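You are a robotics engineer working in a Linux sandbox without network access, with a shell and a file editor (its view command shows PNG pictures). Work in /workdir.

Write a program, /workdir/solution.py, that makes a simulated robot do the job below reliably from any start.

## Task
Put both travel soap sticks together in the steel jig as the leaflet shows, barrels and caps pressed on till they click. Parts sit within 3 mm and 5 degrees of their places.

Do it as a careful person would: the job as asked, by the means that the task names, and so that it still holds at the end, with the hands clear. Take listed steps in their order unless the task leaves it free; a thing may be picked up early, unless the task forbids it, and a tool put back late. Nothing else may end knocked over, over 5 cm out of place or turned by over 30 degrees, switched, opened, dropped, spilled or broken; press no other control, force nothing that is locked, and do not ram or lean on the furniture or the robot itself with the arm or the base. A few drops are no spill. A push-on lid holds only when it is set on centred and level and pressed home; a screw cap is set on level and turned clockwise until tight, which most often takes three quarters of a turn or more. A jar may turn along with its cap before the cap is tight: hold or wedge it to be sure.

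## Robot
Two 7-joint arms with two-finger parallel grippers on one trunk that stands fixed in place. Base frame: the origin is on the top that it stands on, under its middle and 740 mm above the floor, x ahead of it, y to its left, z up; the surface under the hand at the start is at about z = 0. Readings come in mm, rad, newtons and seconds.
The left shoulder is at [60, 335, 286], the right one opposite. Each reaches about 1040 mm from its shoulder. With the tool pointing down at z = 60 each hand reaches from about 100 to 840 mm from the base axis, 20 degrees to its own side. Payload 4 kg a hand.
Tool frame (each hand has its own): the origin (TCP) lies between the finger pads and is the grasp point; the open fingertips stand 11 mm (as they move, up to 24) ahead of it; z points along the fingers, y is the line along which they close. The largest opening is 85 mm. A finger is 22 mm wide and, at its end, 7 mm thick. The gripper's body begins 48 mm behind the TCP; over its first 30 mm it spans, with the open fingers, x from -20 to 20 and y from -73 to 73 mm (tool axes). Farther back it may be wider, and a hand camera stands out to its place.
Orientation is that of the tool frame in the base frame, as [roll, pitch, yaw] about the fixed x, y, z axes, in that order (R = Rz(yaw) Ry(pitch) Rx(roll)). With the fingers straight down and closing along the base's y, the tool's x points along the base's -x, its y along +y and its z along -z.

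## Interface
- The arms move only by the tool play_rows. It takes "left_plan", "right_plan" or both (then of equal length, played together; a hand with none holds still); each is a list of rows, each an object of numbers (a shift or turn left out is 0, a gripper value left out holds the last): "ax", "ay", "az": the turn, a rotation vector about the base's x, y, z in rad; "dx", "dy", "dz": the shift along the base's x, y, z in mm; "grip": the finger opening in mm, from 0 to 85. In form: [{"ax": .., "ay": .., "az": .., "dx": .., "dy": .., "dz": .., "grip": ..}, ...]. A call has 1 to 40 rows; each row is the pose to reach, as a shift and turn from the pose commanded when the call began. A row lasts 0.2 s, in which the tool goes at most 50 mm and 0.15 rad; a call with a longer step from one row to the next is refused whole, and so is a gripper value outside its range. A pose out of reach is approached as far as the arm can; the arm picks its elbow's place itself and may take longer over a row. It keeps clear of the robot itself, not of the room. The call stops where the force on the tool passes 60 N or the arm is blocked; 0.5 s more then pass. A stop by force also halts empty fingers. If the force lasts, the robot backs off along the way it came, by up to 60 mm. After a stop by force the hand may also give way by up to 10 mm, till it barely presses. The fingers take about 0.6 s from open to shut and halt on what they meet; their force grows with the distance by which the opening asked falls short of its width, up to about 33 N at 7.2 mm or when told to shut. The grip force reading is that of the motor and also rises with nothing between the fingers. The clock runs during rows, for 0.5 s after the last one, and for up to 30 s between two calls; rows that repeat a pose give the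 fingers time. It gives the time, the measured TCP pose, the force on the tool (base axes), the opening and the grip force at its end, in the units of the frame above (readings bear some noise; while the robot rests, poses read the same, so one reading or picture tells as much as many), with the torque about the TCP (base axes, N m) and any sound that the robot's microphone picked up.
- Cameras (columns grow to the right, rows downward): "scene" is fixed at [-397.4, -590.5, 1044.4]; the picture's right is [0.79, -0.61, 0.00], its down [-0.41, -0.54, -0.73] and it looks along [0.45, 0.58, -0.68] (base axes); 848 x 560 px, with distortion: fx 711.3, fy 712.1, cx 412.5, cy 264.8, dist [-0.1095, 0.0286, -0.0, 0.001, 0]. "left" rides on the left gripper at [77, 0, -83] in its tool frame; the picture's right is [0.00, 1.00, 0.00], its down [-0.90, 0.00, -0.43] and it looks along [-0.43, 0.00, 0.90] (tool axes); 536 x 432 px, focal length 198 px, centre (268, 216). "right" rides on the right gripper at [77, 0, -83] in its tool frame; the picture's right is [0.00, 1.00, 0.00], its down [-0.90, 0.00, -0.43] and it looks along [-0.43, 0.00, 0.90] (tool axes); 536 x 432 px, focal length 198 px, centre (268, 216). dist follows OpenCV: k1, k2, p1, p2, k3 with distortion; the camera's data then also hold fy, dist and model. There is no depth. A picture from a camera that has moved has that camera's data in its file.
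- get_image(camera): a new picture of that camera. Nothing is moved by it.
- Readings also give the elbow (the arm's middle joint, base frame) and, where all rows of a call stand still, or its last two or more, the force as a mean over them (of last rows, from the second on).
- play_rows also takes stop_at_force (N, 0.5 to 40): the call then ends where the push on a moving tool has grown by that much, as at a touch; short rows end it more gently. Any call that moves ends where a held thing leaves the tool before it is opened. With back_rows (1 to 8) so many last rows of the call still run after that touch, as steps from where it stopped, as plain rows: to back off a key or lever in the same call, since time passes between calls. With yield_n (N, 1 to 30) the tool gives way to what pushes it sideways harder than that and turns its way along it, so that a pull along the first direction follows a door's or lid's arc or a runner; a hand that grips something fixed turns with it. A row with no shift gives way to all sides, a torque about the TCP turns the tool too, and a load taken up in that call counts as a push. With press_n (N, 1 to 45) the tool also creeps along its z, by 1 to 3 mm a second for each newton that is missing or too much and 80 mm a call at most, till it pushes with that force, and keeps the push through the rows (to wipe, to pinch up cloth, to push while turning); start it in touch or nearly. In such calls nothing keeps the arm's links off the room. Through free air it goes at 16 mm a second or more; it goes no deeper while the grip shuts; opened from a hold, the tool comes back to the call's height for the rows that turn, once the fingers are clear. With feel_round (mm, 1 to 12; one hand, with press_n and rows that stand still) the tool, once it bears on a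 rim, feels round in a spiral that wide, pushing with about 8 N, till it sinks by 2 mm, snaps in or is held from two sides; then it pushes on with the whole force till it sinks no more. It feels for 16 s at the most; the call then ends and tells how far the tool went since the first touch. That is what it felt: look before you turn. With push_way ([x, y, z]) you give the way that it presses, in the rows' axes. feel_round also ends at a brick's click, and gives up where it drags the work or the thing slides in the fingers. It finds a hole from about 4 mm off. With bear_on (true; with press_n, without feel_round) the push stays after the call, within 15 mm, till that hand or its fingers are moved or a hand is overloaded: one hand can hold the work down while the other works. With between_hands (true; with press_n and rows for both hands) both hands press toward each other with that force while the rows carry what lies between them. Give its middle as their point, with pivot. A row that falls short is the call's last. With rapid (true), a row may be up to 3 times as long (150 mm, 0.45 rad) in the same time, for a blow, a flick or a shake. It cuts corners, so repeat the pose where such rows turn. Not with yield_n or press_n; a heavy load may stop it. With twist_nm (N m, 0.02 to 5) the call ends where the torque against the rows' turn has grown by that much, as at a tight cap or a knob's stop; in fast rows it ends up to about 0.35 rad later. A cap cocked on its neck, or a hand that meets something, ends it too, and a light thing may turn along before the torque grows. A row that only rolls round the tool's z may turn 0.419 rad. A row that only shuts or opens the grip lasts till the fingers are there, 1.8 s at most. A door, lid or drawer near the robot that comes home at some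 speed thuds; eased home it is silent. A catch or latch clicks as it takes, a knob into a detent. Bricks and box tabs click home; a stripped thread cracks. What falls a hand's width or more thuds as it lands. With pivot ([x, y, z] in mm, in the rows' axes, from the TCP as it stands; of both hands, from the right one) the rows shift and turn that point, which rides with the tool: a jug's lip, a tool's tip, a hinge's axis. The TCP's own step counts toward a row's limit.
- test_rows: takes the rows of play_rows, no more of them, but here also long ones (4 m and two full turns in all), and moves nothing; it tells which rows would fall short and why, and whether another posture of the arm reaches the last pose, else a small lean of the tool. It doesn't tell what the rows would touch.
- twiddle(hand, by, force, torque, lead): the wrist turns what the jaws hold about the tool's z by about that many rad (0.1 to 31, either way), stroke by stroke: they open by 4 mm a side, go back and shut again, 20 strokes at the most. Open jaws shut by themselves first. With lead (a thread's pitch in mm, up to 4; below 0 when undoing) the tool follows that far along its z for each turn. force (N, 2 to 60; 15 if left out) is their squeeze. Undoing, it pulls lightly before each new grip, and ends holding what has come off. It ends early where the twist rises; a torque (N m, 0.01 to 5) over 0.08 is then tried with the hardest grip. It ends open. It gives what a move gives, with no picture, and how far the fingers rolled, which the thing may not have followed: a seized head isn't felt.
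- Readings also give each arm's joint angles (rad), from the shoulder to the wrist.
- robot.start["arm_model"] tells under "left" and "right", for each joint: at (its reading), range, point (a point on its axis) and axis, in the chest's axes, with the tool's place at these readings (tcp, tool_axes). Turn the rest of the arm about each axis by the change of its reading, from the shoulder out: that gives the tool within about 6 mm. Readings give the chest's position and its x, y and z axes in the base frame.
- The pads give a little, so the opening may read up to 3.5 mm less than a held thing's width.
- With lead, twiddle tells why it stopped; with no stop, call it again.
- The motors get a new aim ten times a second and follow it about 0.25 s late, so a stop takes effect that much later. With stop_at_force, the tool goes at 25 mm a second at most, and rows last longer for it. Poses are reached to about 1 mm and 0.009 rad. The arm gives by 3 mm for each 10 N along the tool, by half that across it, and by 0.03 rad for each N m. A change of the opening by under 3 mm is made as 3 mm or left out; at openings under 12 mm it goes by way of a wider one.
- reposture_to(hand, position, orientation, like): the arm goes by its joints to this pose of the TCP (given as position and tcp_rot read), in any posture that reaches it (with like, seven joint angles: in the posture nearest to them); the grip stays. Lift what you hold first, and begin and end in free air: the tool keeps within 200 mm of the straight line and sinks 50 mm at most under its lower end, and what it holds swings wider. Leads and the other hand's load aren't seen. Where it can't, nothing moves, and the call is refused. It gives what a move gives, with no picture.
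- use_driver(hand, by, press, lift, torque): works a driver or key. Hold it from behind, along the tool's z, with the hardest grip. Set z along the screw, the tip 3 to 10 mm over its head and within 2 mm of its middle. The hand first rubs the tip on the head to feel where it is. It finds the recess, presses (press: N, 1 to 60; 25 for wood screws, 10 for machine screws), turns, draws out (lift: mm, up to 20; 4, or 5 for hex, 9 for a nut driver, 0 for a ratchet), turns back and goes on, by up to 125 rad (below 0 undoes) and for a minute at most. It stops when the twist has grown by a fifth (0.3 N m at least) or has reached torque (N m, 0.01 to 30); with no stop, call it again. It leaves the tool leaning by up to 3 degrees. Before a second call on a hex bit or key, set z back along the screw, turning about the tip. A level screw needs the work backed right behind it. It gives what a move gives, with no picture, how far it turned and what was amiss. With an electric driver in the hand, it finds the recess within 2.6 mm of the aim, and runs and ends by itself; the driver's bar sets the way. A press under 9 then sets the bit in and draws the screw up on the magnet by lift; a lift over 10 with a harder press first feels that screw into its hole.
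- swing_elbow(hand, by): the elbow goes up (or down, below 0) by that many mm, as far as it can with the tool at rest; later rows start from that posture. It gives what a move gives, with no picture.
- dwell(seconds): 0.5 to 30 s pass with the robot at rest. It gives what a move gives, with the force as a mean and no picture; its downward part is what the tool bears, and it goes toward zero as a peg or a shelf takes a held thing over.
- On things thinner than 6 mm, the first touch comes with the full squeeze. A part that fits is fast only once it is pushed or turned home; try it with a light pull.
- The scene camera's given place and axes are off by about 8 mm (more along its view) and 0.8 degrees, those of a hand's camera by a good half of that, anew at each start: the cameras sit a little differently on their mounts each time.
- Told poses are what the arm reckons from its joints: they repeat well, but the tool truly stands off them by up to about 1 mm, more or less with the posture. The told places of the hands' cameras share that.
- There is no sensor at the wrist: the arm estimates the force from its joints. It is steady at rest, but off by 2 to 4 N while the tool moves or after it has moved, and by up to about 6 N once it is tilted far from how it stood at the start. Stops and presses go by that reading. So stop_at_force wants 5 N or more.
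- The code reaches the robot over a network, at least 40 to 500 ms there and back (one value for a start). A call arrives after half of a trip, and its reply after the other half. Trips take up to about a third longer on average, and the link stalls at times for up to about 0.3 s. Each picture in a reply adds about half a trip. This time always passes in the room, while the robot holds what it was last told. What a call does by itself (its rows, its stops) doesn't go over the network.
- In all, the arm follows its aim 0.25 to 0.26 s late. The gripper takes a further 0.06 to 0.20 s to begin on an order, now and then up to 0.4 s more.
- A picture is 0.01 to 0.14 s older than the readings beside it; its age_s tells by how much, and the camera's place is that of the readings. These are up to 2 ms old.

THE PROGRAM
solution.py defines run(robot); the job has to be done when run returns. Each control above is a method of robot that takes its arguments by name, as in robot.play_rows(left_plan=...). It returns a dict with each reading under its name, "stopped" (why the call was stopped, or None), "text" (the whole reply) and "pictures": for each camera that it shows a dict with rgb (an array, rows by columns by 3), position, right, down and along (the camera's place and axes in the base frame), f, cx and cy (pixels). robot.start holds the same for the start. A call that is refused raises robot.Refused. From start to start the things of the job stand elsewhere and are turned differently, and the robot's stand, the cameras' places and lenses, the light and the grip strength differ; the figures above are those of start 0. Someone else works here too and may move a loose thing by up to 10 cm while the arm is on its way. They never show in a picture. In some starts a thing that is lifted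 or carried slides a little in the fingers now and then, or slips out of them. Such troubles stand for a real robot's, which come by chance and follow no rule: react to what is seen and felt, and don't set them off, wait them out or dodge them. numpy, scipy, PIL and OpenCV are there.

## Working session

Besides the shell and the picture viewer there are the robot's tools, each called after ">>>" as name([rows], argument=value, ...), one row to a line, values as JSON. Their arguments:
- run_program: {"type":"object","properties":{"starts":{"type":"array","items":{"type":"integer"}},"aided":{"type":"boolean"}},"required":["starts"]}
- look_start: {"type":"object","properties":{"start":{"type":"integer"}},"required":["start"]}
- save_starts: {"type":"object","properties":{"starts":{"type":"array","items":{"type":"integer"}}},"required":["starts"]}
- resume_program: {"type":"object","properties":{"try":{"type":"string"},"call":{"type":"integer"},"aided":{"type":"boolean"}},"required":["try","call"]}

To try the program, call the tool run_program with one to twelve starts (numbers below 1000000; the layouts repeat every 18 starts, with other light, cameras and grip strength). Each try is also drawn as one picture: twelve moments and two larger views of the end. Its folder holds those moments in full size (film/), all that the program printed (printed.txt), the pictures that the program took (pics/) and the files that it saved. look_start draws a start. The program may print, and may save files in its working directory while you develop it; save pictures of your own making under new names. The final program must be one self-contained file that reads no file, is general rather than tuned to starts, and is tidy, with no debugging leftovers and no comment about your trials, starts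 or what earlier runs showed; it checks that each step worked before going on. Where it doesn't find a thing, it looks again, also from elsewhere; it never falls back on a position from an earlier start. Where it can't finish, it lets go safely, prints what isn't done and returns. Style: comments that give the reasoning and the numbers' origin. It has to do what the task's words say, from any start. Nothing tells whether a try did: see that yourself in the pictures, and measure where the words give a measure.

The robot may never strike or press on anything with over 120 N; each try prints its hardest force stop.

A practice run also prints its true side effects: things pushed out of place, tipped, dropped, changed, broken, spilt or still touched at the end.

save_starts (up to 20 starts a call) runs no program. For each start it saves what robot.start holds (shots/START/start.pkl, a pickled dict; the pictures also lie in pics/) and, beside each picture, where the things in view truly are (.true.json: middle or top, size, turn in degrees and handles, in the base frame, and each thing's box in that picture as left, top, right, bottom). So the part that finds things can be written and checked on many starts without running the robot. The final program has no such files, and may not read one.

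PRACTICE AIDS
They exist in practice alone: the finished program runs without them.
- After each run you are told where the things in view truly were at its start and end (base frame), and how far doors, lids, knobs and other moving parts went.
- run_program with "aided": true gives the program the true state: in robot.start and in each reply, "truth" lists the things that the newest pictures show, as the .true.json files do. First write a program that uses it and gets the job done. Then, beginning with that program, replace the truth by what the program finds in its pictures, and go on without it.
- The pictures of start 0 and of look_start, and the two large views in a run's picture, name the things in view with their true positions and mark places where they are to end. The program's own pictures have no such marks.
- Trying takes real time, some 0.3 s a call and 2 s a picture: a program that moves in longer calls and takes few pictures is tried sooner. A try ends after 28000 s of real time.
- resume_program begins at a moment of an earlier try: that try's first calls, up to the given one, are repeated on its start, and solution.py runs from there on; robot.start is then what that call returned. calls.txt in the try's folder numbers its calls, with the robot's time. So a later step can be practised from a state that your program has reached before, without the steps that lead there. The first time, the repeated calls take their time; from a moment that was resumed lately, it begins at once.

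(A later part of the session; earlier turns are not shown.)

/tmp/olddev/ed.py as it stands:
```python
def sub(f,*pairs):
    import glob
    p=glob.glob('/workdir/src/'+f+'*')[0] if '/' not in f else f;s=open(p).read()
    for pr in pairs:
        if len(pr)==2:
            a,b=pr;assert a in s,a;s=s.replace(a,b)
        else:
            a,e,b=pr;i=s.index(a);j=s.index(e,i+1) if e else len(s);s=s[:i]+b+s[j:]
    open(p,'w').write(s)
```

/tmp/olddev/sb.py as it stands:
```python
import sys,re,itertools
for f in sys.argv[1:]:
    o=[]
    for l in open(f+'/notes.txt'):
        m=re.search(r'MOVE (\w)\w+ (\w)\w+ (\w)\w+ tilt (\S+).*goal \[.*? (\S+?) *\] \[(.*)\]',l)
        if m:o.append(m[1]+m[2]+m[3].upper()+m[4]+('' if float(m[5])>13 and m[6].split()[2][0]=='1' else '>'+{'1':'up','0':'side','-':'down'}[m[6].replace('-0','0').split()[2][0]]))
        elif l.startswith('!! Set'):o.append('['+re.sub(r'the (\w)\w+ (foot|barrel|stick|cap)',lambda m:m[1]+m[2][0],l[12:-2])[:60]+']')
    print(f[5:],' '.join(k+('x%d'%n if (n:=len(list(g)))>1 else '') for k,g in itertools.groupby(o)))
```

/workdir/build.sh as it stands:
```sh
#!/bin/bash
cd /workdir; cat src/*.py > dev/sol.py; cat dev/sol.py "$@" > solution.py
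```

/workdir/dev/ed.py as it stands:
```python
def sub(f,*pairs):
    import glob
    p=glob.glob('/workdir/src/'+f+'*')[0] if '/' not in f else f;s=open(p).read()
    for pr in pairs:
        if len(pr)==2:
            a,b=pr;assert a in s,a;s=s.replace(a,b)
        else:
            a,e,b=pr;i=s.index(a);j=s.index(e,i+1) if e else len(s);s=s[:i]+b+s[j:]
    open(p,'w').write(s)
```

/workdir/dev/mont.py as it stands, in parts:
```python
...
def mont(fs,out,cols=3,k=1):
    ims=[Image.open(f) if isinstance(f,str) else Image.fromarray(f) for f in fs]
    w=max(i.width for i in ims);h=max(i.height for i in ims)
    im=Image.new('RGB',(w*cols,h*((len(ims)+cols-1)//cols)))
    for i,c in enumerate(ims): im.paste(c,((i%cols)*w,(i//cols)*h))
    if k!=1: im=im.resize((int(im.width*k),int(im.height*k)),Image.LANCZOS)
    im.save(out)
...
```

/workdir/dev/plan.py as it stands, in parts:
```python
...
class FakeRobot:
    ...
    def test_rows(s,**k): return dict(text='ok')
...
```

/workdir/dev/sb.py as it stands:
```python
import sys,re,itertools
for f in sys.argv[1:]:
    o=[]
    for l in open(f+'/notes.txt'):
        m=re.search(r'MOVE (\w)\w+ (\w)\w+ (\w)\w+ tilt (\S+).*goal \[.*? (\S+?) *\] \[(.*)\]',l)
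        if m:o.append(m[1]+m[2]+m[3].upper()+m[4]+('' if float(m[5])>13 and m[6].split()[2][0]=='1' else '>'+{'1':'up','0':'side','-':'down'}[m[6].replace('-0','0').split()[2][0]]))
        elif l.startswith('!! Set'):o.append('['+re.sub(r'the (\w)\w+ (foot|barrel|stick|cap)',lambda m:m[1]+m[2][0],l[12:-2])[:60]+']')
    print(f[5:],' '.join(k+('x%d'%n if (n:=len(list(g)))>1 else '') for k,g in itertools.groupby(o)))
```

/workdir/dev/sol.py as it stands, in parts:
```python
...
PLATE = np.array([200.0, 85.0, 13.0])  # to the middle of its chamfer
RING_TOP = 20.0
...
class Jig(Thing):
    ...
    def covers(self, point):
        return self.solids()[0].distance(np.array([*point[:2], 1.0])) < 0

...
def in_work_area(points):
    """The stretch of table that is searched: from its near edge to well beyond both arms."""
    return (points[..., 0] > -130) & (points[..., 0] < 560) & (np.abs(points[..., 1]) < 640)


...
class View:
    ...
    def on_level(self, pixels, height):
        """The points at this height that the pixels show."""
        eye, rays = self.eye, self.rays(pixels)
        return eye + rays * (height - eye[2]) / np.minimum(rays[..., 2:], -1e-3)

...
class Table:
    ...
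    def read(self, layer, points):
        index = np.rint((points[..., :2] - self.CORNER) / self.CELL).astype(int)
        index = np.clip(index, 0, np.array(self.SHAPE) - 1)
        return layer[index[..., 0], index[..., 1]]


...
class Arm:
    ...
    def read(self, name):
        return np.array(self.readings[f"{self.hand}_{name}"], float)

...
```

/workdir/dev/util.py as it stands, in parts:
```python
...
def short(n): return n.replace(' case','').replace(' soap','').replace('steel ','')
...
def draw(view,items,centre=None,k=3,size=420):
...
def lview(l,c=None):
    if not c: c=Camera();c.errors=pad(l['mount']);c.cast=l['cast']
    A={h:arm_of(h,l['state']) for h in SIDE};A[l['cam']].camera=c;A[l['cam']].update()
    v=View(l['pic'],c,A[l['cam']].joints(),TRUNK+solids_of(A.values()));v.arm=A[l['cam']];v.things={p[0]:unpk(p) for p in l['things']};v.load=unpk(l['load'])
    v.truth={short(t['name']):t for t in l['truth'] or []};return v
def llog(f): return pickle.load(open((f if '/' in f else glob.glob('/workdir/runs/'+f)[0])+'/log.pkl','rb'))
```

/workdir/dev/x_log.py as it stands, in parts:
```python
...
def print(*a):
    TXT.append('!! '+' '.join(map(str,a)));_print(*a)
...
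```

>>> run_program(starts=[2018,2050,2052,2053,2057,2066], aided=true)

```text
start 2018: the program ran to its end; ended at 514 s after 246 calls; force stops 0; side effects: none; picture: runs/033_start2018/film.png
truly, at the start (base frame, mm): steel jig middle [171.0, -33.0, 10.0], turned -70.0 degrees; purple case foot middle [163.0, 237.0, 12.0], turned 87.0 degrees; purple soap stick middle [292.0, -11.0, 35.0], turned -50.0 degrees; green case foot middle [90.0, 116.0, 12.0], turned 6.0 degrees; purple case barrel middle [40.0, -95.0, 30.0], turned -11.0 degrees; purple case cap middle [170.0, -218.0, 20.0], turned 13.0 degrees; green case barrel middle [257.0, 193.0, 30.0], turned 58.0 degrees; green case cap middle [318.0, 268.0, 20.0], turned -123.0 degrees; soap stick leaflet middle [445.0, -36.0, 133.0], turned -94.0 degrees
truly, at the end (base frame, mm): steel jig middle [171.0, -33.0, 10.0], turned -70.0 degrees; purple case foot middle [153.0, 15.0, 26.0], turned 86.0 degrees; green case foot middle [189.0, -83.0, 26.0], turned 8.0 degrees; purple case barrel middle [153.0, 15.0, 61.0], turned 30.0 degrees; purple case cap middle [153.0, 15.0, 93.0], turned 14.0 degrees; green case barrel middle [189.0, -83.0, 61.0], turned 58.0 degrees; green case cap middle [189.0, -83.0, 93.0], turned -123.0 degrees
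Both soap sticks are put together; barrels and caps clicked home.

start 2050: the program ran to its end; ended at 647 s after 298 calls; force stops 0; side effects: none; picture: runs/033_start2050/film.png
truly, at the start (base frame, mm): steel jig middle [106.0, 185.0, 10.0], turned 157.0 degrees; purple case foot middle [285.0, 320.0, 12.0], turned 54.0 degrees; purple soap stick middle [317.0, 139.0, 35.0], turned 86.0 degrees; green case foot middle [326.0, 56.0, 12.0], turned -106.0 degrees; green soap stick middle [74.0, -27.0, 35.0], turned 10.0 degrees; purple case barrel middle [131.0, -80.0, 30.0], turned 164.0 degrees; purple case cap middle [364.0, -26.0, 20.0], turned -16.0 degrees; green case barrel middle [352.0, 261.0, 30.0], turned 170.0 degrees; green case cap middle [246.0, 435.0, 20.0], turned -156.0 degrees; soap stick leaflet middle [524.0, 66.0, 133.0], turned -92.0 degrees
truly, at the end (base frame, mm): steel jig middle [106.0, 185.0, 10.0], turned 157.0 degrees; purple case foot middle [154.0, 166.0, 26.0], turned 55.0 degrees; purple soap stick middle [154.0, 165.0, 72.0], turned 87.0 degrees; green case foot middle [57.0, 205.0, 26.0], turned 28.0 degrees; purple case barrel middle [154.0, 166.0, 61.0], turned -178.0 degrees; purple case cap middle [154.0, 166.0, 93.0], turned -17.0 degrees; green case barrel middle [57.0, 205.0, 61.0], turned -162.0 degrees; green case cap middle [57.0, 205.0, 93.0], turned 98.0 degrees
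Setback: the purple barrel is not where it should be.
Both soap sticks are put together; barrels and caps clicked home.

start 2052: the program ran to its end; ended at 507 s after 240 calls; force stops 0; side effects: none; picture: runs/033_start2052/film.png
truly, at the start (base frame, mm): steel jig middle [113.0, 115.0, 10.0], turned 0.0 degrees; purple case foot middle [139.0, 427.0, 12.0], turned 64.0 degrees; purple soap stick middle [236.0, 10.0, 35.0], turned -55.0 degrees; green case foot middle [222.0, -121.0, 12.0], turned 158.0 degrees; green soap stick middle [58.0, -131.0, 35.0], turned 19.0 degrees; purple case barrel middle [131.0, 239.0, 30.0], turned -101.0 degrees; purple case cap middle [114.0, 2.0, 20.0], turned -1.0 degrees; green case barrel middle [305.0, 100.0, 30.0], turned 22.0 degrees; green case cap middle [297.0, 373.0, 20.0], turned 24.0 degrees; soap stick leaflet middle [487.0, 82.0, 133.0], turned -93.0 degrees
truly, at the end (base frame, mm): steel jig middle [113.0, 115.0, 10.0], turned 0.0 degrees; purple case foot middle [61.0, 116.0, 26.0], turned 18.0 degrees; purple soap stick middle [61.0, 115.0, 72.0], turned -55.0 degrees; green case foot middle [166.0, 115.0, 26.0], turned 157.0 degrees; purple case barrel middle [61.0, 116.0, 61.0], turned -70.0 degrees; purple case cap middle [61.0, 116.0, 93.0], turned -1.0 degrees; green case barrel middle [166.0, 115.0, 61.0], turned 20.0 degrees; green case cap middle [166.0, 115.0, 93.0], turned -5.0 degrees
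Both soap sticks are put together; barrels and caps clicked home.

start 2053: the program ran to its end; ended at 570 s after 248 calls; force stops 0; side effects: none; picture: runs/033_start2053/film.png
truly, at the start (base frame, mm): steel jig middle [65.0, 173.0, 10.0], turned -177.0 degrees; purple case foot middle [339.0, 34.0, 12.0], turned -38.0 degrees; purple soap stick middle [225.0, 230.0, 35.0], turned 85.0 degrees; green case foot middle [137.0, -86.0, 12.0], turned -160.0 degrees; green soap stick middle [273.0, -216.0, 35.0], turned -89.0 degrees; purple case barrel middle [212.0, -120.0, 30.0], turned -3.0 degrees; purple case cap middle [286.0, -147.0, 20.0], turned 33.0 degrees; green case barrel middle [10.0, -213.0, 30.0], turned 173.0 degrees; green case cap middle [249.0, -26.0, 20.0], turned 170.0 degrees; soap stick leaflet middle [516.0, -78.0, 133.0], turned -85.0 degrees
truly, at the end (base frame, mm): steel jig middle [65.0, 173.0, 10.0], turned -177.0 degrees; purple case foot middle [116.0, 177.0, 26.0], turned -53.0 degrees; purple soap stick middle [116.0, 177.0, 72.0], turned 55.0 degrees; green case foot middle [13.0, 171.0, 26.0], turned -158.0 degrees; purple case barrel middle [116.0, 177.0, 61.0], turned -3.0 degrees; purple case cap middle [116.0, 177.0, 93.0], turned 32.0 degrees; green case barrel middle [13.0, 171.0, 61.0], turned 40.0 degrees; green case cap middle [13.0, 171.0, 93.0], turned 123.0 degrees
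Both soap sticks are put together; barrels and caps clicked home.

start 2057: the program ran to its end; ended at 543 s after 242 calls; force stops 0; side effects: none; picture: runs/033_start2057/film.png
truly, at the start (base frame, mm): steel jig middle [102.0, 50.0, 10.0], turned 90.0 degrees; purple case foot middle [145.0, -149.0, 12.0], turned 173.0 degrees; purple soap stick middle [208.0, -315.0, 35.0], turned 125.0 degrees; green case foot middle [71.0, 210.0, 12.0], turned -129.0 degrees; green soap stick middle [19.0, 80.0, 35.0], turned 155.0 degrees; purple case barrel middle [232.0, -34.0, 30.0], turned -158.0 degrees; purple case cap middle [270.0, 171.0, 20.0], turned 16.0 degrees; green case barrel middle [252.0, -110.0, 30.0], turned 74.0 degrees; green case cap middle [219.0, -243.0, 20.0], turned -39.0 degrees
truly, at the end (base frame, mm): steel jig middle [102.0, 50.0, 10.0], turned 90.0 degrees; purple case foot middle [102.0, -3.0, 26.0], turned -57.0 degrees; purple soap stick middle [102.0, -3.0, 72.0], turned -165.0 degrees; green case foot middle [102.0, 101.0, 26.0], turned -98.0 degrees; purple case barrel middle [102.0, -3.0, 61.0], turned -99.0 degrees; purple case cap middle [102.0, -3.0, 93.0], turned -44.0 degrees; green case barrel middle [102.0, 101.0, 61.0], turned 74.0 degrees; green case cap middle [102.0, 101.0, 93.0], turned -37.0 degrees
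Both soap sticks are put together; barrels and caps clicked home.

start 2066: the program ran to its end; ended at 744 s after 318 calls; force stops 0; side effects: none; picture: runs/033_start2066/film.png
truly, at the start (base frame, mm): steel jig middle [61.0, -180.0, 10.0], turned -178.0 degrees; purple case foot middle [357.0, -38.0, 12.0], turned -146.0 degrees; purple soap stick middle [6.0, 174.0, 35.0], turned -42.0 degrees; green case foot middle [208.0, -105.0, 12.0], turned -64.0 degrees; green soap stick middle [129.0, -260.0, 35.0], turned 159.0 degrees; purple case barrel middle [285.0, -196.0, 30.0], turned -174.0 degrees; purple case cap middle [300.0, -277.0, 20.0], turned 28.0 degrees; green case barrel middle [355.0, -150.0, 30.0], turned 114.0 degrees; green case cap middle [213.0, 252.0, 20.0], turned 129.0 degrees; soap stick leaflet middle [527.0, -81.0, 133.0], turned -92.0 degrees
truly, at the end (base frame, mm): steel jig middle [61.0, -180.0, 10.0], turned -178.0 degrees; purple case foot middle [112.0, -179.0, 26.0], turned -146.0 degrees; green case foot middle [9.0, -182.0, 26.0], turned 133.0 degrees; purple case barrel middle [112.0, -179.0, 61.0], turned -156.0 degrees; purple case cap middle [112.0, -179.0, 93.0], turned 58.0 degrees; green case barrel middle [9.0, -182.0, 61.0], turned 85.0 degrees; green case cap middle [9.0, -182.0, 93.0], turned -110.0 degrees
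Setback: the green foot slipped out of the fingers.
Both soap sticks are put together; barrels and caps clicked home.
```

```bash
cd /workdir; grep -v test_rows runs/032_start2028/notes.txt | grep -A22 "MOVE purple barrel" | cut -c1-170 | head -24; grep -v test_rows runs/032_start2029/notes.txt | grep -A16 "MOVE purple barrel" | grep "felt\|pressed"; grep -h REFUSED runs/03*/notes.txt | cut -c1-200; grep -v test_rows runs/032_start2033/notes.txt | grep -A18 "MOVE purple cap" | cut -c1-170; echo; grep -h "pressed" runs/0[123]*/notes.txt | awk '{print $3}' | sort | uniq -c; grep -c "pressed False" runs/0[123]*/notes.txt | grep -v ":0"
```

```text
[118/24]MOVE purple barrel right tilt -10 pick 90 place 90 goal [ 178.7 -148.8   31. ] [0. 0. 1.]
[122/25]  measure purple barrel d[0.2 0.7 0. ] lean 0.0 seen 0.87 err[ 0.9 -0.1  0. ] tilt 0
[124/26]  measure purple barrel d[-0.1 -0.7  0. ] lean 0.0 seen 0.95 err[ 0.8 -0.8  0. ] tilt 0
[125/26]  width 44.1
[129/27]  held purple barrel d[ 0.4 -0.   1.1] lean 0.2 seen 0.90 err[-0.4  0.3  1.3] tilt 0
[129/27]  jig jig d[0.6 1.9 0. ] lean 0.0 seen 1.00 err[0.  0.2 3. ] tilt 0
[129/27]  base purple foot d[-0.9  0.3  0. ] lean 0.0 seen 0.98 err[ 0.1  0.3 -0.4] tilt 0
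[131/27]  aligned [ 0.2 -0.  12.2]
[133/28]  held purple barrel d[ 0.1 -0.3  5.3] lean 5.8 seen 0.84 err[ 0.2 -1.3 -0.6] tilt 6
[133/28]  felt False 3.6 [-0.   0.6 -1.7]
[135/28]  pressed False [0.8 2.6 2.4] [-0.4  0.4 -7.2]
[137/28]  pressed False [0.7 0.8 5.4] [  0.6   0.9 -11.9]
[139/28]  aligned [ 0.4  0.1 -0.3]
[142/29]  held purple barrel d[ 0.2 -0.   8.6] lean 0.2 seen 0.72 err[ 0.7 -0.5 -1.4] tilt 4
[142/29]  felt False 2.6 [ 0.1  0.2 -6. ]
  #143 play_rows None ['heard: snap']
[144/29]  pressed True [-0.1  3.2  1.3] [ 0.   0.7 -8.5]
[147/30]  measure purple barrel d[0.8 0.7 0. ] lean 0.0 seen 0.86 err[-0.1 -0.  -1. ] tilt 2
[154/30]MOVE green stick left tilt 0 pick -60 place -60 goal [197.7 -42.9  37.3] [0. 0. 1.]
[158/31]  measure green stick d[-0.8  0.1  0. ] lean 0.0 seen 0.98 err[-0.2 -0.   0. ] tilt 0
[160/32]  measure green stick d[-0.  -0.4  0. ] lean 0.0 seen 0.98 err[-0.2 -0.4  0. ] tilt 0
[161/32]  width 23.6
[165/33]  held green stick d[-0.5 -0.3 -0.2] lean 0.1 seen 0.95 err[-0.5 -0.4 -0.5] tilt 1
[132/28]  felt False 3.5 [0.2 0.6 3.5]
[134/28]  pressed False [-0.1  0.3 -1. ] [-0.1  0.2  2.5]
[136/28]  pressed True [-1.  -0.6  4.6] [ 0.6  1.7 -0.2]
  #116 REFUSED reposture_to it found no way there; nothing moved
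[265/54]MOVE purple cap left tilt 0 pick -75 place -75 goal [330.5  -6.4  73. ] [0. 0. 1.]
[268/55]  measure purple cap d[-0.5 -0.6  0. ] lean 0.0 seen 0.96 err[ 0.5 -0.4 -0. ] tilt 0
[270/56]  measure purple cap d[-0.4 -0.1  0. ] lean 0.0 seen 0.98 err[ 0.2 -0.5 -0. ] tilt 0
[271/56]  width 45.2
[275/57]  held purple cap d[-0.6 -0.2  0.9] lean 0.2 seen 0.97 err[-0.7 -1.1  1.4] tilt 0
[275/57]  jig jig d[-0.7  1.2  0. ] lean 0.0 seen 1.00 err[0.2 0.5 3. ] tilt 0
[275/57]  base purple foot d[0. 0. 0.] lean 0.0 seen 0.00 err[-0.   0.1 -0.4] tilt 0
[275/57]  base purple barrel d[-0.2 -1.6  0. ] lean 0.0 seen 1.00 err[-0.2 -0.8 -0. ] tilt 0
[275/57]  base purple stick d[ 0.1 -2.2  0. ] lean 0.0 seen 0.64 err[ 0.1 -1.4  0.3] tilt 0
[277/57]  aligned [-0.4 -0.5 40.3]
[280/58]  held purple cap d[-0.  -0.   6.6] lean 0.2 seen 0.96 err[-0.7 -1.   1.2] tilt 0
[280/58]  felt False 2.2 [ 0.5 -0.2 -4.5]
  #281 play_rows None ['heard: snap']
[282/58]  pressed True [-3.  -1.8  2.1] [ 0.2 -0.4 -5.7]
[285/59]  measure purple cap d[-0.3  0.2  0. ] lean 0.0 seen 0.97 err[-0.5 -0.6  0. ] tilt 0
!! Both soap sticks are put together; barrels and caps clicked home.

     90 False
    232 True
runs/016_start13/notes.txt:1
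runs/016_start20/notes.txt:26
runs/017_start23/notes.txt:1
runs/017_start31/notes.txt:1
runs/019_start43/notes.txt:1
runs/026_start1024/notes.txt:1
runs/028_start1003/notes.txt:1
runs/028_start1014/notes.txt:52
runs/030_start2019/notes.txt:2
runs/030_start2020/notes.txt:1
runs/032_start2028/notes.txt:2
runs/032_start2029/notes.txt:1
```

```bash
cd /workdir; ./build.sh dev/x_log.py dev/x_drop.py
```

```text
(no output)
```

>>> run_program(starts=[1009,1014,2070,2072,2075,2078,2083,2086], aided=true)

```text
start 1009: the program ran to its end; ended at 1707 s after 805 calls; force stops 0; side effects: stick small soap on the floor; picture: runs/034_start1009/film.png
truly, at the start (base frame, mm): steel jig middle [65.0, 173.0, 10.0], turned -177.0 degrees; purple case foot middle [339.0, 34.0, 12.0], turned -38.0 degrees; green case foot middle [137.0, -86.0, 12.0], turned -160.0 degrees; green soap stick middle [273.0, -217.0, 35.0], turned -89.0 degrees; purple case barrel middle [212.0, -120.0, 30.0], turned -3.0 degrees; purple case cap middle [286.0, -147.0, 20.0], turned 33.0 degrees; green case barrel middle [10.0, -213.0, 30.0], turned 173.0 degrees; green case cap middle [249.0, -26.0, 20.0], turned 170.0 degrees; soap stick leaflet middle [516.0, -78.0, 133.0], turned -85.0 degrees
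truly, at the end (base frame, mm): steel jig middle [65.0, 173.0, 10.0], turned -177.0 degrees; purple case foot middle [117.0, 177.0, 26.0], turned -38.0 degrees; purple soap stick middle [225.0, 230.0, 35.0], turned 85.0 degrees; green case foot middle [14.0, 170.0, 26.0], turned -153.0 degrees; green soap stick middle [-497.0, 301.0, -728.0], turned 36.0 degrees; purple case barrel middle [117.0, 177.0, 61.0], turned -119.0 degrees; purple case cap middle [286.0, -147.0, 20.0], turned 33.0 degrees; green case barrel middle [14.0, 170.0, 61.0], turned 35.0 degrees; green case cap middle [249.0, -26.0, 20.0], turned 170.0 degrees
Not done: these parts are not fitted: green stick, purple stick, green cap, purple cap.

start 1014: the program ran to its end; ended at 1108 s after 541 calls; force stops 0; side effects: none; picture: runs/034_start1014/film.png
truly, at the start (base frame, mm): steel jig middle [205.0, -38.0, 10.0], turned 39.0 degrees; purple case foot middle [125.0, -254.0, 12.0], turned 2.0 degrees; purple soap stick middle [229.0, -174.0, 35.0], turned -71.0 degrees; green case foot middle [143.0, 269.0, 12.0], turned 171.0 degrees; green soap stick middle [111.0, 132.0, 35.0], turned -156.0 degrees; purple case barrel middle [59.0, 226.0, 30.0], turned -146.0 degrees; purple case cap middle [288.0, 133.0, 20.0], turned -72.0 degrees; green case barrel middle [271.0, -254.0, 30.0], turned -70.0 degrees; green case cap middle [24.0, -229.0, 20.0], turned 152.0 degrees
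truly, at the end (base frame, mm): steel jig middle [205.0, -38.0, 10.0], turned 39.0 degrees; purple case foot middle [165.0, -70.0, 26.0], turned 3.0 degrees; purple soap stick middle [165.0, -70.0, 72.0], turned -71.0 degrees; green case foot middle [246.0, -5.0, 26.0], turned 114.0 degrees; purple case barrel middle [165.0, -70.0, 61.0], turned -162.0 degrees; purple case cap middle [165.0, -70.0, 93.0], turned -71.0 degrees; green case barrel middle [246.0, -5.0, 61.0], turned 76.0 degrees; green case cap middle [246.0, -5.0, 93.0], turned -118.0 degrees
OK

start 2070: the program ran to its end; ended at 1933 s after 919 calls; force stops 0; side effects: none; picture: runs/034_start2070/film.png
truly, at the start (base frame, mm): steel jig middle [113.0, 115.0, 10.0], turned 0.0 degrees; purple case foot middle [139.0, 427.0, 12.0], turned 64.0 degrees; purple soap stick middle [236.0, 10.0, 35.0], turned -55.0 degrees; green case foot middle [222.0, -121.0, 12.0], turned 158.0 degrees; green soap stick middle [58.0, -131.0, 35.0], turned 19.0 degrees; purple case barrel middle [131.0, 239.0, 30.0], turned -101.0 degrees; purple case cap middle [114.0, 2.0, 20.0], turned -1.0 degrees; green case barrel middle [305.0, 100.0, 30.0], turned 22.0 degrees; green case cap middle [297.0, 373.0, 20.0], turned 24.0 degrees; soap stick leaflet middle [487.0, 82.0, 133.0], turned -93.0 degrees
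truly, at the end (base frame, mm): steel jig middle [113.0, 115.0, 10.0], turned 0.0 degrees; purple case foot middle [60.0, 115.0, 26.0], turned 168.0 degrees; green case foot middle [165.0, 116.0, 26.0], turned 177.0 degrees; purple case barrel middle [60.0, 115.0, 61.0], turned -63.0 degrees; purple case cap middle [60.0, 115.0, 93.0], turned -89.0 degrees; green case barrel middle [165.0, 116.0, 61.0], turned 22.0 degrees; green case cap middle [165.0, 116.0, 93.0], turned 5.0 degrees
OK

start 2072: the program ran to its end; ended at 1059 s after 508 calls; force stops 0; side effects: none; picture: runs/034_start2072/film.png
truly, at the start (base frame, mm): steel jig middle [171.0, -33.0, 10.0], turned -70.0 degrees; purple case foot middle [163.0, 237.0, 12.0], turned 87.0 degrees; purple soap stick middle [292.0, -11.0, 35.0], turned -50.0 degrees; green case foot middle [90.0, 116.0, 12.0], turned 6.0 degrees; green soap stick middle [142.0, -309.0, 35.0], turned -7.0 degrees; purple case barrel middle [40.0, -95.0, 30.0], turned -11.0 degrees; green case barrel middle [257.0, 193.0, 30.0], turned 58.0 degrees; green case cap middle [318.0, 268.0, 20.0], turned -123.0 degrees; soap stick leaflet middle [445.0, -36.0, 133.0], turned -94.0 degrees
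truly, at the end (base frame, mm): steel jig middle [171.0, -33.0, 10.0], turned -70.0 degrees; purple case foot middle [154.0, 16.0, 26.0], turned 85.0 degrees; purple case barrel middle [154.0, 16.0, 61.0], turned -2.0 degrees; purple case cap middle [154.0, 16.0, 93.0], turned 13.0 degrees; green case cap middle [188.0, -82.0, 93.0], turned -123.0 degrees
OK

start 2075: the program ran to its end; ended at 2157 s after 838 calls; force stops 0; side effects: stick small barrel on the floor; picture: runs/034_start2075/film.png
truly, at the start (base frame, mm): steel jig middle [102.0, 50.0, 10.0], turned 90.0 degrees; purple case foot middle [145.0, -149.0, 12.0], turned 173.0 degrees; purple soap stick middle [208.0, -315.0, 35.0], turned 125.0 degrees; green case foot middle [71.0, 210.0, 12.0], turned -129.0 degrees; green soap stick middle [19.0, 80.0, 35.0], turned 155.0 degrees; purple case barrel middle [232.0, -34.0, 30.0], turned -158.0 degrees; purple case cap middle [270.0, 171.0, 20.0], turned 16.0 degrees; green case barrel middle [252.0, -110.0, 30.0], turned 74.0 degrees; green case cap middle [219.0, -243.0, 20.0], turned -39.0 degrees
truly, at the end (base frame, mm): steel jig middle [102.0, 50.0, 10.0], turned 90.0 degrees; purple case foot middle [102.0, -1.0, 26.0], turned -67.0 degrees; purple soap stick middle [208.0, -315.0, 35.0], turned 125.0 degrees; green case foot middle [102.0, 103.0, 26.0], turned 94.0 degrees; green soap stick middle [19.0, 80.0, 35.0], turned 155.0 degrees; purple case barrel middle [232.0, -34.0, 30.0], turned -158.0 degrees; purple case cap middle [270.0, 171.0, 20.0], turned 16.0 degrees; green case cap middle [219.0, -243.0, 20.0], turned -39.0 degrees
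Not done: these parts are not fitted: green barrel, purple barrel, green stick, purple stick, green cap, purple cap.

start 2078: the program ran to its end; ended at 1031 s after 469 calls; force stops 0; side effects: none; picture: runs/034_start2078/film.png
truly, at the start (base frame, mm): steel jig middle [143.0, -137.0, 10.0], turned -115.0 degrees; purple case foot middle [14.0, -176.0, 12.0], turned 169.0 degrees; purple soap stick middle [201.0, 217.0, 35.0], turned 179.0 degrees; green case foot middle [282.0, -247.0, 12.0], turned 9.0 degrees; green soap stick middle [332.0, -119.0, 35.0], turned 123.0 degrees; purple case barrel middle [255.0, 19.0, 30.0], turned 156.0 degrees; purple case cap middle [208.0, -296.0, 20.0], turned -35.0 degrees; green case barrel middle [166.0, 22.0, 30.0], turned -69.0 degrees; green case cap middle [113.0, 159.0, 20.0], turned 98.0 degrees; soap stick leaflet middle [473.0, -61.0, 133.0], turned -88.0 degrees
truly, at the end (base frame, mm): steel jig middle [143.0, -137.0, 10.0], turned -115.0 degrees; purple case foot middle [165.0, -90.0, 26.0], turned 169.0 degrees; green case foot middle [122.0, -184.0, 26.0], turned 69.0 degrees; purple case barrel middle [165.0, -90.0, 61.0], turned 157.0 degrees; purple case cap middle [165.0, -90.0, 93.0], turned -34.0 degrees; green case barrel middle [122.0, -184.0, 61.0], turned -150.0 degrees; green case cap middle [122.0, -184.0, 93.0], turned -74.0 degrees
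OK

start 2083: the program ran to its end; ended at 1421 s after 676 calls; force stops 0; side effects: none; picture: runs/034_start2083/film.png
truly, at the start (base frame, mm): steel jig middle [198.0, 150.0, 10.0], turned -90.0 degrees; purple case foot middle [85.0, 68.0, 12.0], turned -29.0 degrees; purple soap stick middle [183.0, 326.0, 35.0], turned -126.0 degrees; green case foot middle [90.0, 159.0, 12.0], turned 111.0 degrees; green soap stick middle [208.0, -13.0, 35.0], turned -87.0 degrees; purple case barrel middle [369.0, -103.0, 30.0], turned -155.0 degrees; purple case cap middle [71.0, -116.0, 20.0], turned -49.0 degrees; green case barrel middle [252.0, 381.0, 30.0], turned 140.0 degrees; green case cap middle [302.0, 234.0, 20.0], turned 176.0 degrees; soap stick leaflet middle [482.0, 202.0, 133.0], turned -97.0 degrees
truly, at the end (base frame, mm): steel jig middle [198.0, 150.0, 10.0], turned -90.0 degrees; purple case foot middle [198.0, 203.0, 26.0], turned -37.0 degrees; green case foot middle [198.0, 99.0, 26.0], turned 142.0 degrees; purple case barrel middle [198.0, 203.0, 61.0], turned 165.0 degrees; purple case cap middle [198.0, 203.0, 93.0], turned -13.0 degrees; green case barrel middle [198.0, 99.0, 61.0], turned 52.0 degrees; green case cap middle [198.0, 99.0, 93.0], turned 175.0 degrees
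OK

start 2086: the program ran to its end; ended at 1099 s after 544 calls; force stops 0; side effects: none; picture: runs/034_start2086/film.png
truly, at the start (base frame, mm): steel jig middle [106.0, 185.0, 10.0], turned 157.0 degrees; purple case foot middle [285.0, 320.0, 12.0], turned 54.0 degrees; purple soap stick middle [317.0, 139.0, 35.0], turned 86.0 degrees; green case foot middle [326.0, 56.0, 12.0], turned -106.0 degrees; green soap stick middle [74.0, -27.0, 35.0], turned 10.0 degrees; purple case barrel middle [131.0, -80.0, 30.0], turned 164.0 degrees; purple case cap middle [364.0, -26.0, 20.0], turned -16.0 degrees; green case barrel middle [352.0, 261.0, 30.0], turned 170.0 degrees; green case cap middle [246.0, 435.0, 20.0], turned -156.0 degrees; soap stick leaflet middle [524.0, 66.0, 133.0], turned -92.0 degrees
truly, at the end (base frame, mm): steel jig middle [106.0, 185.0, 10.0], turned 157.0 degrees; purple case foot middle [154.0, 165.0, 26.0], turned 54.0 degrees; purple soap stick middle [317.0, 139.0, 35.0], turned 86.0 degrees; green case foot middle [58.0, 205.0, 26.0], turned 15.0 degrees; green soap stick middle [95.0, 261.0, 20.0], turned -155.0 degrees; purple case barrel middle [154.0, 165.0, 61.0], turned 164.0 degrees; purple case cap middle [364.0, -26.0, 20.0], turned -16.0 degrees; green case barrel middle [58.0, 205.0, 61.0], turned -159.0 degrees; green case cap middle [246.0, 435.0, 20.0], turned -156.0 degrees
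Not done: these parts are not fitted: green stick, purple stick, green cap, purple cap.
```

```bash
cd /workdir; python3 dev/sb.py runs/034* | cut -c1-700; cat dev/end.py
```

```text
034_start1009 gfR0 [drop gf] gfR-10 pfR0 gbL-20 [drop gb] gbR-35>up gbR0 pbR0 [drop pb] pbR-45>up [pb is no longer where it was] pbL55>up pbR-10 gsR0 [drop gs] [gs was not found]x7
034_start1014 gfR-10 [drop gf] gfR0 pfL-20 gbL0 [drop gb] gbR85>side gbR55>up [something stands where gb was to be set down] gbR45>up gbR0 pbR-10 [pb is no longer where it was] pbR0 gsR0 psL0 gcL-10 pcR0
034_start2070 gfR0 [drop gf] gfR0 pfL-30 [drop pf] pfL135>side [pf slipped out of the fingers] pfL-135>side [pf slipped out of the fingers] pfL-135>side [there is no room for the hand at pf] pfL-135>side pfL55>up pfR-10 [pf slipped out of the fingers] pfR0 gbR0 pbR-10 [drop pb] pbR-10 gsL0 psR0 gcL-10 [drop gc] gcR0 pcR-10 [drop pc] pcL-85>side pcL55>up pcL-10
034_start2072 gfR0 [drop gf] gfR0 pfR0 gbR0 pbL0 [drop pb] pbL-10 gsL-30 [drop gs] gsL0 psR0 [drop ps] psR0 gcL0 [drop gc] gcL0 pcL0
034_start2075 gfR-10 [gf is no longer where it was] gfR0 [drop gf] gfR145>side gfL45>up [gf is the other way round] gfR45>up [the right hand finds no clear path] gfR45>up [the right hand finds no clear path] gfR0 pfL-10 gbR0 [drop gb] [gb was not found]x7
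034_start2078 gfL0 pfL0 gbL0 [drop gb] gbL999>side gbR65>up gbL0 pbL0 gsL0 psR0 gcR-20 [drop gc] gcL175>down gcR-125>side gcR45>up gcL-10 pcL0
034_start2083 gfR0 [drop gf] gfR0 pfR-10 [drop pf] pfR0 gbL-10 [drop gb] gbR55>up gbL0 pbR0 [drop pb] pbL999>side pbR65>up pbR0 gsR0 [drop gs] gsL999>side gsR65>up gsR0 psR-10 gcR0 pcL-10 [drop pc] pcR0
034_start2086 gfR-10 pfR0 gbR-10 pbR0 gsL-20 [drop gs] [no hand can get at gs]x7
from util import *
ims=[]
for a in sys.argv[1:]:
    r,n=a.split(':');n=n.replace('_',' ');L=llog(r);C=[]
    for l in L[-16:]:
        v=lview(l);T=v.truth.get(n)
        if T:
            c=np.array(T['centre']);px=v.project(c)
            if v.shows(px,40) and v.cast(px[None],v.screens)[0][0]<0:C.append((np.linalg.norm(v.eye-c),draw(v,[],c,2,300)));TT=T
    p=v.things.get(n);print(a,TT['centre'],TT['tilt'],p and (p.middle,p.axis));C.sort(key=lambda c:c[0]);ims+=[c[1] for c in C[:2]]
mont(ims,'v.png',4)
```

```bash
cd /workdir; export OMP_NUM_THREADS=1 OPENBLAS_NUM_THREADS=1; grep -v test_rows runs/034_start2070/notes.txt | sed -n '/drop pf/,/MOVE green barrel/p' | cut -c1-165 | head -42; echo;  grep -v test_rows runs/034_start2075/notes.txt | sed -n '/drop gf/,/MOVE purple foot/p' | cut -c1-165 | head -36; python3 dev/end.py '034*2086:green_stick'
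```

```text
!! Setback: drop pf.
[178/37]MOVE purple foot left tilt 135 pick 15 place -0 goal [ 198.3 -200.    22.3] [1. 0. 0.]
[181/38]  measure purple foot d[-2.8 -1.8  0. ] lean 180.0 seen 0.84 err[-2.6 -2.5 -1.3] tilt 180
[183/39]  measure purple foot d[-1.6  0.5  0. ] lean 180.0 seen 0.64 err[-4.2 -2.  -1.3] tilt 180
[184/39]  width 44.8
[188/40]  held purple foot d[ 0.  -1.2  0.5] lean 89.9 seen 0.93 err[ 0.7 -1.6 -1.2] tilt 90
  #189 play_rows stopped in row 15 (left hand): the held thing left the tool; the commanded pose is now the measured one []
!! Setback: the purple foot slipped out of the fingers.
[252/56]MOVE purple foot left tilt -135 pick -105 place -180 goal [ 198.3 -200.    22.3] [1. 0. 0.]
[256/57]  measure purple foot d[-0.  -2.8  0. ] lean 180.0 seen 0.97 err[-0.2 -2.5 -0.3] tilt 180
[258/58]  measure purple foot d[0.2 0.7 0. ] lean 180.0 seen 0.96 err[-0.1 -1.8 -0.3] tilt 180
[259/58]  width 44.8
  #262 play_rows stopped in row 33 (left hand): the held thing left the tool; the commanded pose is now the measured one ['heard: thud']
!! Setback: the purple foot slipped out of the fingers.
[325/74]MOVE purple foot left tilt -135 pick 15 place -180 goal [ 198.3 -200.    22.3] [1. 0. 0.]
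[329/75]  measure purple foot d[ 0.1 -0.3  0. ] lean 180.0 seen 0.96 err[ 0.3 -1.6 -0.3] tilt 180
[331/76]  measure purple foot d[-0.2 -0.8  0. ] lean 180.0 seen 0.97 err[ 0.1 -2.4 -0.3] tilt 180
[332/76]  width 44.8
[338/77]  held purple foot d[ 4.5 -0.8  1.6] lean 109.7 seen 0.87 err[ 3.5 -1.4 -1. ] tilt 91
[343/78]  held purple foot d[-1.4 -1.5  1.8] lean 162.7 seen 0.87 err[ 1.1 -0.1 -1.9] tilt 161
[348/79]  measure purple foot d[0.6 0.3 0. ] lean 180.0 seen 0.97 err[ 0.6 -0.7 -0.3] tilt 180
!! Setback: there is no room for the hand at the purple foot.
[410/95]MOVE purple foot left tilt -135 pick -90 place -180 goal [ 198.3 -200.    22.3] [1. 0. 0.]
[414/96]  measure purple foot d[-0.4 -3.6  0. ] lean 180.0 seen 0.96 err[-0.7 -3.3 -0.3] tilt 180
[416/97]  measure purple foot d[0.2 1.  0. ] lean 180.0 seen 0.97 err[-0.6 -2.2 -0.3] tilt 180
[417/97]  width 44.8
[422/98]  held purple foot d[-0.  -0.2  3.2] lean 90.2 seen 0.88 err[ 0.9 -0.5  2.2] tilt 90
[427/99]  measure purple foot d[ 4.1 -3.8  0. ] lean 90.0 seen 0.85 err[ 5.1 -0.7 -0.7] tilt 90
[433/99]MOVE purple foot left tilt 55 pick 0 place -135 goal [ 210. -200.    0.] [0. 0. 1.]
[436/100]  measure purple foot d[-6.7 -0.5  0. ] lean 90.0 seen 0.92 err[-1.6 -1.2 -0.7] tilt 90
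[438/101]  measure purple foot d[-2.2  0.3  0. ] lean 90.0 seen 0.88 err[-3.8 -1.2 -0.7] tilt 90
[439/101]  width 44.0
[443/102]  held purple foot d[ 0.5 -0.5  1.4] lean 0.3 seen 0.89 err[ 0.4 -1.   0.3] tilt 0
[448/103]  measure purple foot d[ 0.5 -0.6  0. ] lean 0.0 seen 0.92 err[ 0.5 -0.6 -0.3] tilt 0
[454/103]MOVE purple foot right tilt -10 pick 30 place 45 goal [ 61.7 114.3  14. ] [0. 0. 1.]
[457/104]  measure purple foot d[-0.7  0.   0. ] lean 0.0 seen 0.93 err[-0.2 -0.6 -0.3] tilt 0
[459/105]  measure purple foot d[-0.4 -0.5  0. ] lean 0.0 seen 0.92 err[-0.6 -1.1 -0.3] tilt 0
[460/105]  width 44.8
[465/106]  held purple foot d[ 0.6 -0.6  0.6] lean 0.3 seen 0.94 err[ 1.  -0.7  0.4] tilt 1
[465/106]  jig jig d[-0.7 -0.7  0. ] lean 0.0 seen 1.00 err[-0.1 -1.4  3. ] tilt 0
  #466 play_rows stopped in row 6 (right hand): the held thing left the tool; the commanded pose is now the measured one []
!! Setback: the purple foot slipped out of the fingers.

!! Setback: drop gf.
[172/39]MOVE green foot right tilt 145 pick -30 place 30 goal [169.9 244.2  17.3] [0.9 0.5 0. ]
[175/40]  measure green foot d[ 0.4 -0.3  0. ] lean 180.0 seen 0.93 err[-0.2 -0.5 -7.3] tilt 0
[177/41]  measure green foot d[-0.3  0.   0. ] lean 180.0 seen 0.87 err[-0.5 -0.4 -7.3] tilt 0
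[178/41]  width 34.4
[183/42]  held green foot d[ 0.  -0.1 -5.8] lean 90.0 seen 0.75 err[ 7.1  3.9 -6.3] tilt 90
[189/43]  measure green foot d[-1.6 -1.9  0. ] lean 90.0 seen 0.87 err[5.5 1.9 0.3] tilt 90
[193/43]MOVE green foot left tilt 45 pick 29 place 60 goal [180. 250.   0.] [0. 0. 1.]
[196/44]  measure green foot d[0.5 2.2 0. ] lean 90.0 seen 0.86 err[5.9 4.3 0.3] tilt 90
[198/45]  measure green foot d[11.8  7.3  0. ] lean 90.0 seen 0.93 err[-2.4 -0.2  0.3] tilt 90
!! Setback: the green foot is the other way round.
[261/61]MOVE green foot right tilt 45 pick 209 place 60 goal [180. 250.   0.] [0. 0. 1.]
[265/62]  measure green foot d[ 0.2 -0.9  0. ] lean 90.0 seen 0.91 err[ 0.4 -0.3  0.3] tilt 90
[267/63]  measure green foot d[0.9 1.  0. ] lean 90.0 seen 0.88 err[1.3 0.8 0.3] tilt 90
[268/63]  width 34.4
[273/64]  held green foot d[-0.3  0.5  0.2] lean 89.8 seen 0.86 err[-0.6 -0.6  0.1] tilt 90
[278/65]  measure green foot d[0.3 0.2 0. ] lean 90.0 seen 0.99 err[0.3 0.2 0.3] tilt 90
!! Setback: the right hand finds no clear path.
[342/81]MOVE green foot right tilt 45 pick 211 place 60 goal [180. 250.   0.] [0. 0. 1.]
[346/82]  measure green foot d[ 0.2 -0.5  0. ] lean 90.0 seen 0.98 err[ 0.2 -0.1  0.3] tilt 90
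[348/83]  measure green foot d[0.9 0.9 0. ] lean 90.0 seen 0.82 err[1.1 0.7 0.3] tilt 90
[349/83]  width 34.4
[356/84]  held green foot d[ 0.4 -0.1 -5. ] lean 0.2 seen 0.84 err[ 0.7  1.  -3.1] tilt 1
[362/85]  measure green foot d[-0.2  0.6  0. ] lean 0.0 seen 0.88 err[ 0.8  1.6 -0.3] tilt 0
!! Setback: the right hand finds no clear path.
[424/101]MOVE green foot right tilt 0 pick 45 place 30 goal [101.9 102.1  14. ] [0. 0. 1.]
[427/102]  measure green foot d[ 0.4 -0.9  0. ] lean 0.0 seen 0.96 err[ 0.3  0.  -0.3] tilt 0
[429/103]  measure green foot d[ 0.1 -0.1  0. ] lean 0.0 seen 0.91 err[ 0.4 -0.  -0.3] tilt 0
[430/103]  width 34.7
[434/104]  held green foot d[ 0.2 -0.3  0.6] lean 0.5 seen 0.92 err[-0.4 -0.4  0.4] tilt 0
[434/104]  jig jig d[-0.5 -1.   0. ] lean 0.0 seen 1.00 err[-0.6 -0.9  3. ] tilt 0
[436/104]  aligned [-0.1  0.2 12.8]
[439/105]  held green foot d[ 0.2 -0.3 -0. ] lean 0.1 seen 0.84 err[-0.6  0.3 -0.7] tilt 0
[439/105]  felt False -0.3 [-0.1  0.5 -0.3]
[442/106]  measure green foot d[0.4 0.1 0. ] lean 0.0 seen 0.97 err[-0.2  0.2 -0.3] tilt 0
[449/106]MOVE purple foot left tilt -10 pick -120 place 0 goal [101.4  -2.9  14. ] [0. 0. 1.]
034*2086:green_stick [95.0, 261.0, 20.0] 75 (array([ 94.09, 260.36,  19.44]), array([-0.57, -0.78,  0.25]))
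```

View /workdir/v.png

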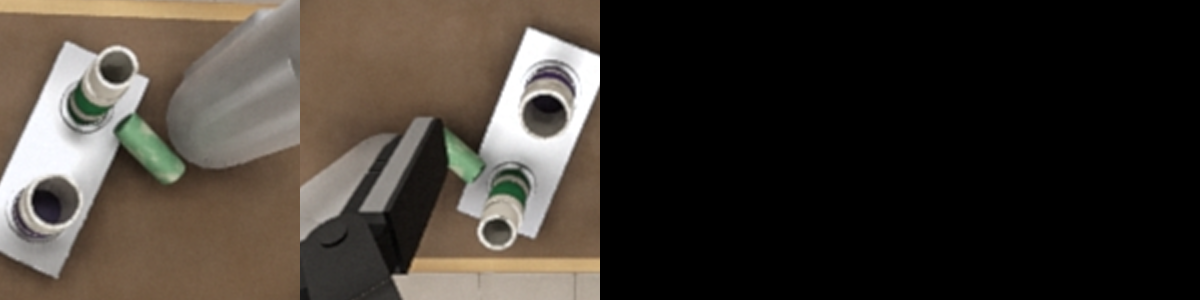

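```bash
cd /workdir; export OMP_NUM_THREADS=1 OPENBLAS_NUM_THREADS=1; python3 - <<'E'
import sys; sys.path.insert(0,'dev')
from util import *
L=llog('034*2075');ims=[]
for i in (40,41,42,43,44,45):
    v=lview(L[i]);T=v.truth['green foot'];print({k:T[k] for k in T if k not in('name','box')});ims.append(draw(v,[],np.array(T['centre']),2.5,210))
mont(ims,'v.png',6)
E
```

```text
{'centre': [86.0, 117.0, 32.0], 'size': [35.0, 35.0, 23.0], 'yaw': 180.0, 'tilt': 0, 'foot_top_z': [20.0, 43.0]}
{'centre': [86.0, 117.0, 32.0], 'size': [35.0, 35.0, 23.0], 'yaw': 180.0, 'tilt': 0, 'foot_top_z': [20.0, 43.0]}
{'centre': [104.0, 205.0, 103.0], 'size': [35.0, 35.0, 23.0], 'yaw': -59.0, 'tilt': 90, 'foot_top_z': [79.0, 128.0]}
{'centre': [173.0, 246.0, 17.0], 'size': [35.0, 35.0, 23.0], 'yaw': -60.0, 'tilt': 90, 'foot_top_z': [-7.0, 41.0]}
{'centre': [173.0, 246.0, 17.0], 'size': [35.0, 35.0, 23.0], 'yaw': -60.0, 'tilt': 90, 'foot_top_z': [-7.0, 41.0]}
{'centre': [173.0, 246.0, 17.0], 'size': [35.0, 35.0, 23.0], 'yaw': -60.0, 'tilt': 90, 'foot_top_z': [-7.0, 41.0]}
```

View /workdir/v.png

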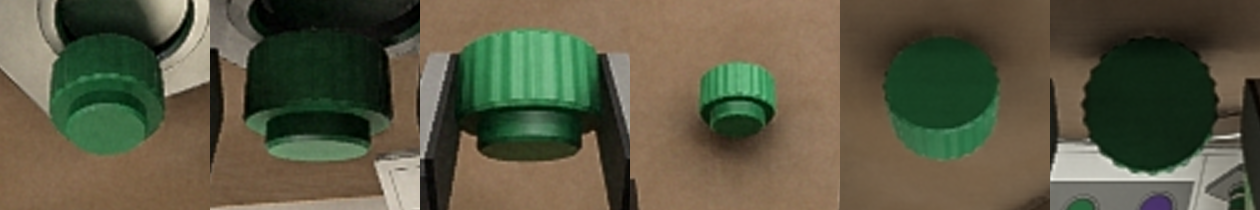

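```bash
cd /workdir; export OMP_NUM_THREADS=1 OPENBLAS_NUM_THREADS=1; python3 - <<'E'
import sys; sys.path.insert(0,'dev')
from ed import sub
sub('30',
('''    for view, pixel in spots:
        # Of a barrel''','''    for (view, pixel), floor in product(spots, (0, PLATE[2], RING_TOP)):
        # Of a barrel'''),
('''        place = view.on_level(pixel, above - behind[2] + PLATE[2]) + behind
''','''            places.append(place)''','''        place = view.on_level(pixel, floor + above - behind[2]) + behind
        on_table = in_work_area(place) and table.read(table.inland, place) > -35  # its edging is not brown
        is_new = all(np.linalg.norm(place - other) > 5 for other in places)
        if is_new and (jig.covers(place) if floor else on_table):
'''))
sub('70',("MOST_SETBACKS = 7 ","MOST_SETBACKS = 9 "))
E
./build.sh dev/x_log.py
cat > dev/slips.py <<'E'
from util import *
import re
for f in sys.argv[1:]:
    try:N=open(f+'/notes.txt').read()
    except Exception: continue
    M=list(re.finditer(r'\[\d+/(\d+)\]  (\w+).*\n(?:  #.*test_rows.*\n)*  #(\d+) play_rows stopped in row (\d+).*left the tool.*\n(?:  #.*\n)*!! Setback: the (\w+ \w+) slipped',N))
    if not M: continue
    L=llog(f)
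    for m in M:
        i=int(m[1]);g=lambda R:next((t for l in R for t in l['truth'] or [] if short(t['name'])==m[5]),None);a,b=g(L[i::-1]),g(L[i+5:i+12])
        print(f[5:].replace('_start',':'),m[5],m[2],int(m[3])-L[i]['n'],m[4],a and a['centre'],'->',b and (b['centre'],b.get('tilt')))
E
python3 dev/slips.py runs/01[4-9]* runs/02* runs/03* > /tmp/a & python3 dev/resurv.py runs/034_start2075 runs/027_start1005 > /tmp/b; wait; sed 's/\.0//g' /tmp/a; cat /tmp/b
```

```text
015:6 purple stick measure 1 7 [230, -175, 35] -> ([230, -175, 35], 0)
015:9 purple stick measure 1 6 [232, 428, 35] -> ([235, 424, 35], 0)
016:14 green barrel measure 3 8 [355, -150, 30] -> ([352, -111, 18], 90)
017:21 green foot aligned 3 4 [290, -14, 97] -> ([289, -13, 26], 0)
017:21 green barrel width 4 7 [314, 263, 30] -> ([272, 238, 18], 90)
017:38 green cap width 4 12 [318, 268, 20] -> ([283, 119, 20], 0)
017:38 green cap width 2 6 [283, 119, 20] -> ([258, 108, 18], 90)
018:22 green cap width 2 8 [233, 143, 20] -> ([225, 135, 20], 0)
018:27 green cap width 2 6 [277, 311, 20] -> ([282, 310, 20], 0)
018:28 purple foot width 2 6 [156, -41, 12] -> ([155, -40, 12], 0)
018:28 purple barrel width 2 7 [271, -322, 30] -> ([267, -244, 23], 90)
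018:34 green barrel width 4 19 [352, 261, 30] -> ([180, -9, 18], 90)
019:37 purple stick width 2 5 [225, 230, 35] -> ([226, 228, 35], 0)
019:37 green cap width 4 6 [249, -26, 20] -> ([230, 74, 20], 180)
019:37 green cap width 4 11 [230, 74, 20] -> ([306, 161, 18], 90)
019:40 purple stick width 2 8 [79, 162, 35] -> ([78, 163, 35], 0)
026:1019 green foot width 4 5 [233, -386, 12] -> ([224, -342, 12], 0)
026:1019 purple barrel width 4 10 [31, -101, 30] -> ([149, -57, 36], 25)
026:1035 purple barrel width 4 7 [241, 234, 30] -> ([225, 197, 23], 90)
026:1102 purple cap width 2 7 [320, -32, 20] -> ([335, -25, 20], 0)
026:1107 purple foot width 2 7 [31, 163, 12] -> ([11, 165, 12], 0)
027:1002 purple stick width 2 8 [204, 92, 35] -> ([204, 93, 35], 0)
028:1001 green barrel width 4 13 [329, 250, 30] -> ([281, 82, 30], 0)
030:2016 green stick width 2 4 [58, -131, 35] -> ([58, -131, 35], 0)
030:2017 green stick width 4 13 [273, -217, 35] -> ([178, -74, 35], 0)
030:2019 purple foot width 2 6 [40, 110, 12] -> ([52, 129, 12], 0)
030:2019 green barrel width 4 12 [314, 263, 30] -> ([347, 70, 18], 90)
030:2023 purple foot width 4 13 [95, 164, 12] -> ([133, 21, 12], 180)
032:2018 green foot width 2 8 [90, 116, 12] -> ([91, 109, 12], 0)
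032:2028 purple stick width 2 5 [204, 92, 35] -> ([200, 90, 35], 0)
032:2028 green cap width 4 4 [277, 140, 20] -> ([341, 216, 18], 90)
033:2066 green foot width 4 7 [208, -105, 12] -> ([136, -58, 18], 90)
034:2070 purple foot held 1 15 [210, -200, 110] -> ([256, -200, 12], 180)
034:2070 purple foot width 4 33 [256, -200, 12] -> ([264, 133, 12], 180)
034:2070 purple foot jig 1 6 [61, 115, 97] -> ([62, 115, 26], 0)
034:2075 #2(22s) gf WRONG e7 180/0 s0.92 | #3(7s) gf e1 90/90 s0.88 | #4(6s) gf e0 90/90 s0.88 | #6(23s) gb MISSING ([222.0, 529.0, -722.0], 90)
027:1005 #1(11s) gs WRONG e4 0/0 s0.79 | #3(6s) gf e1 89/90 s0.79
```

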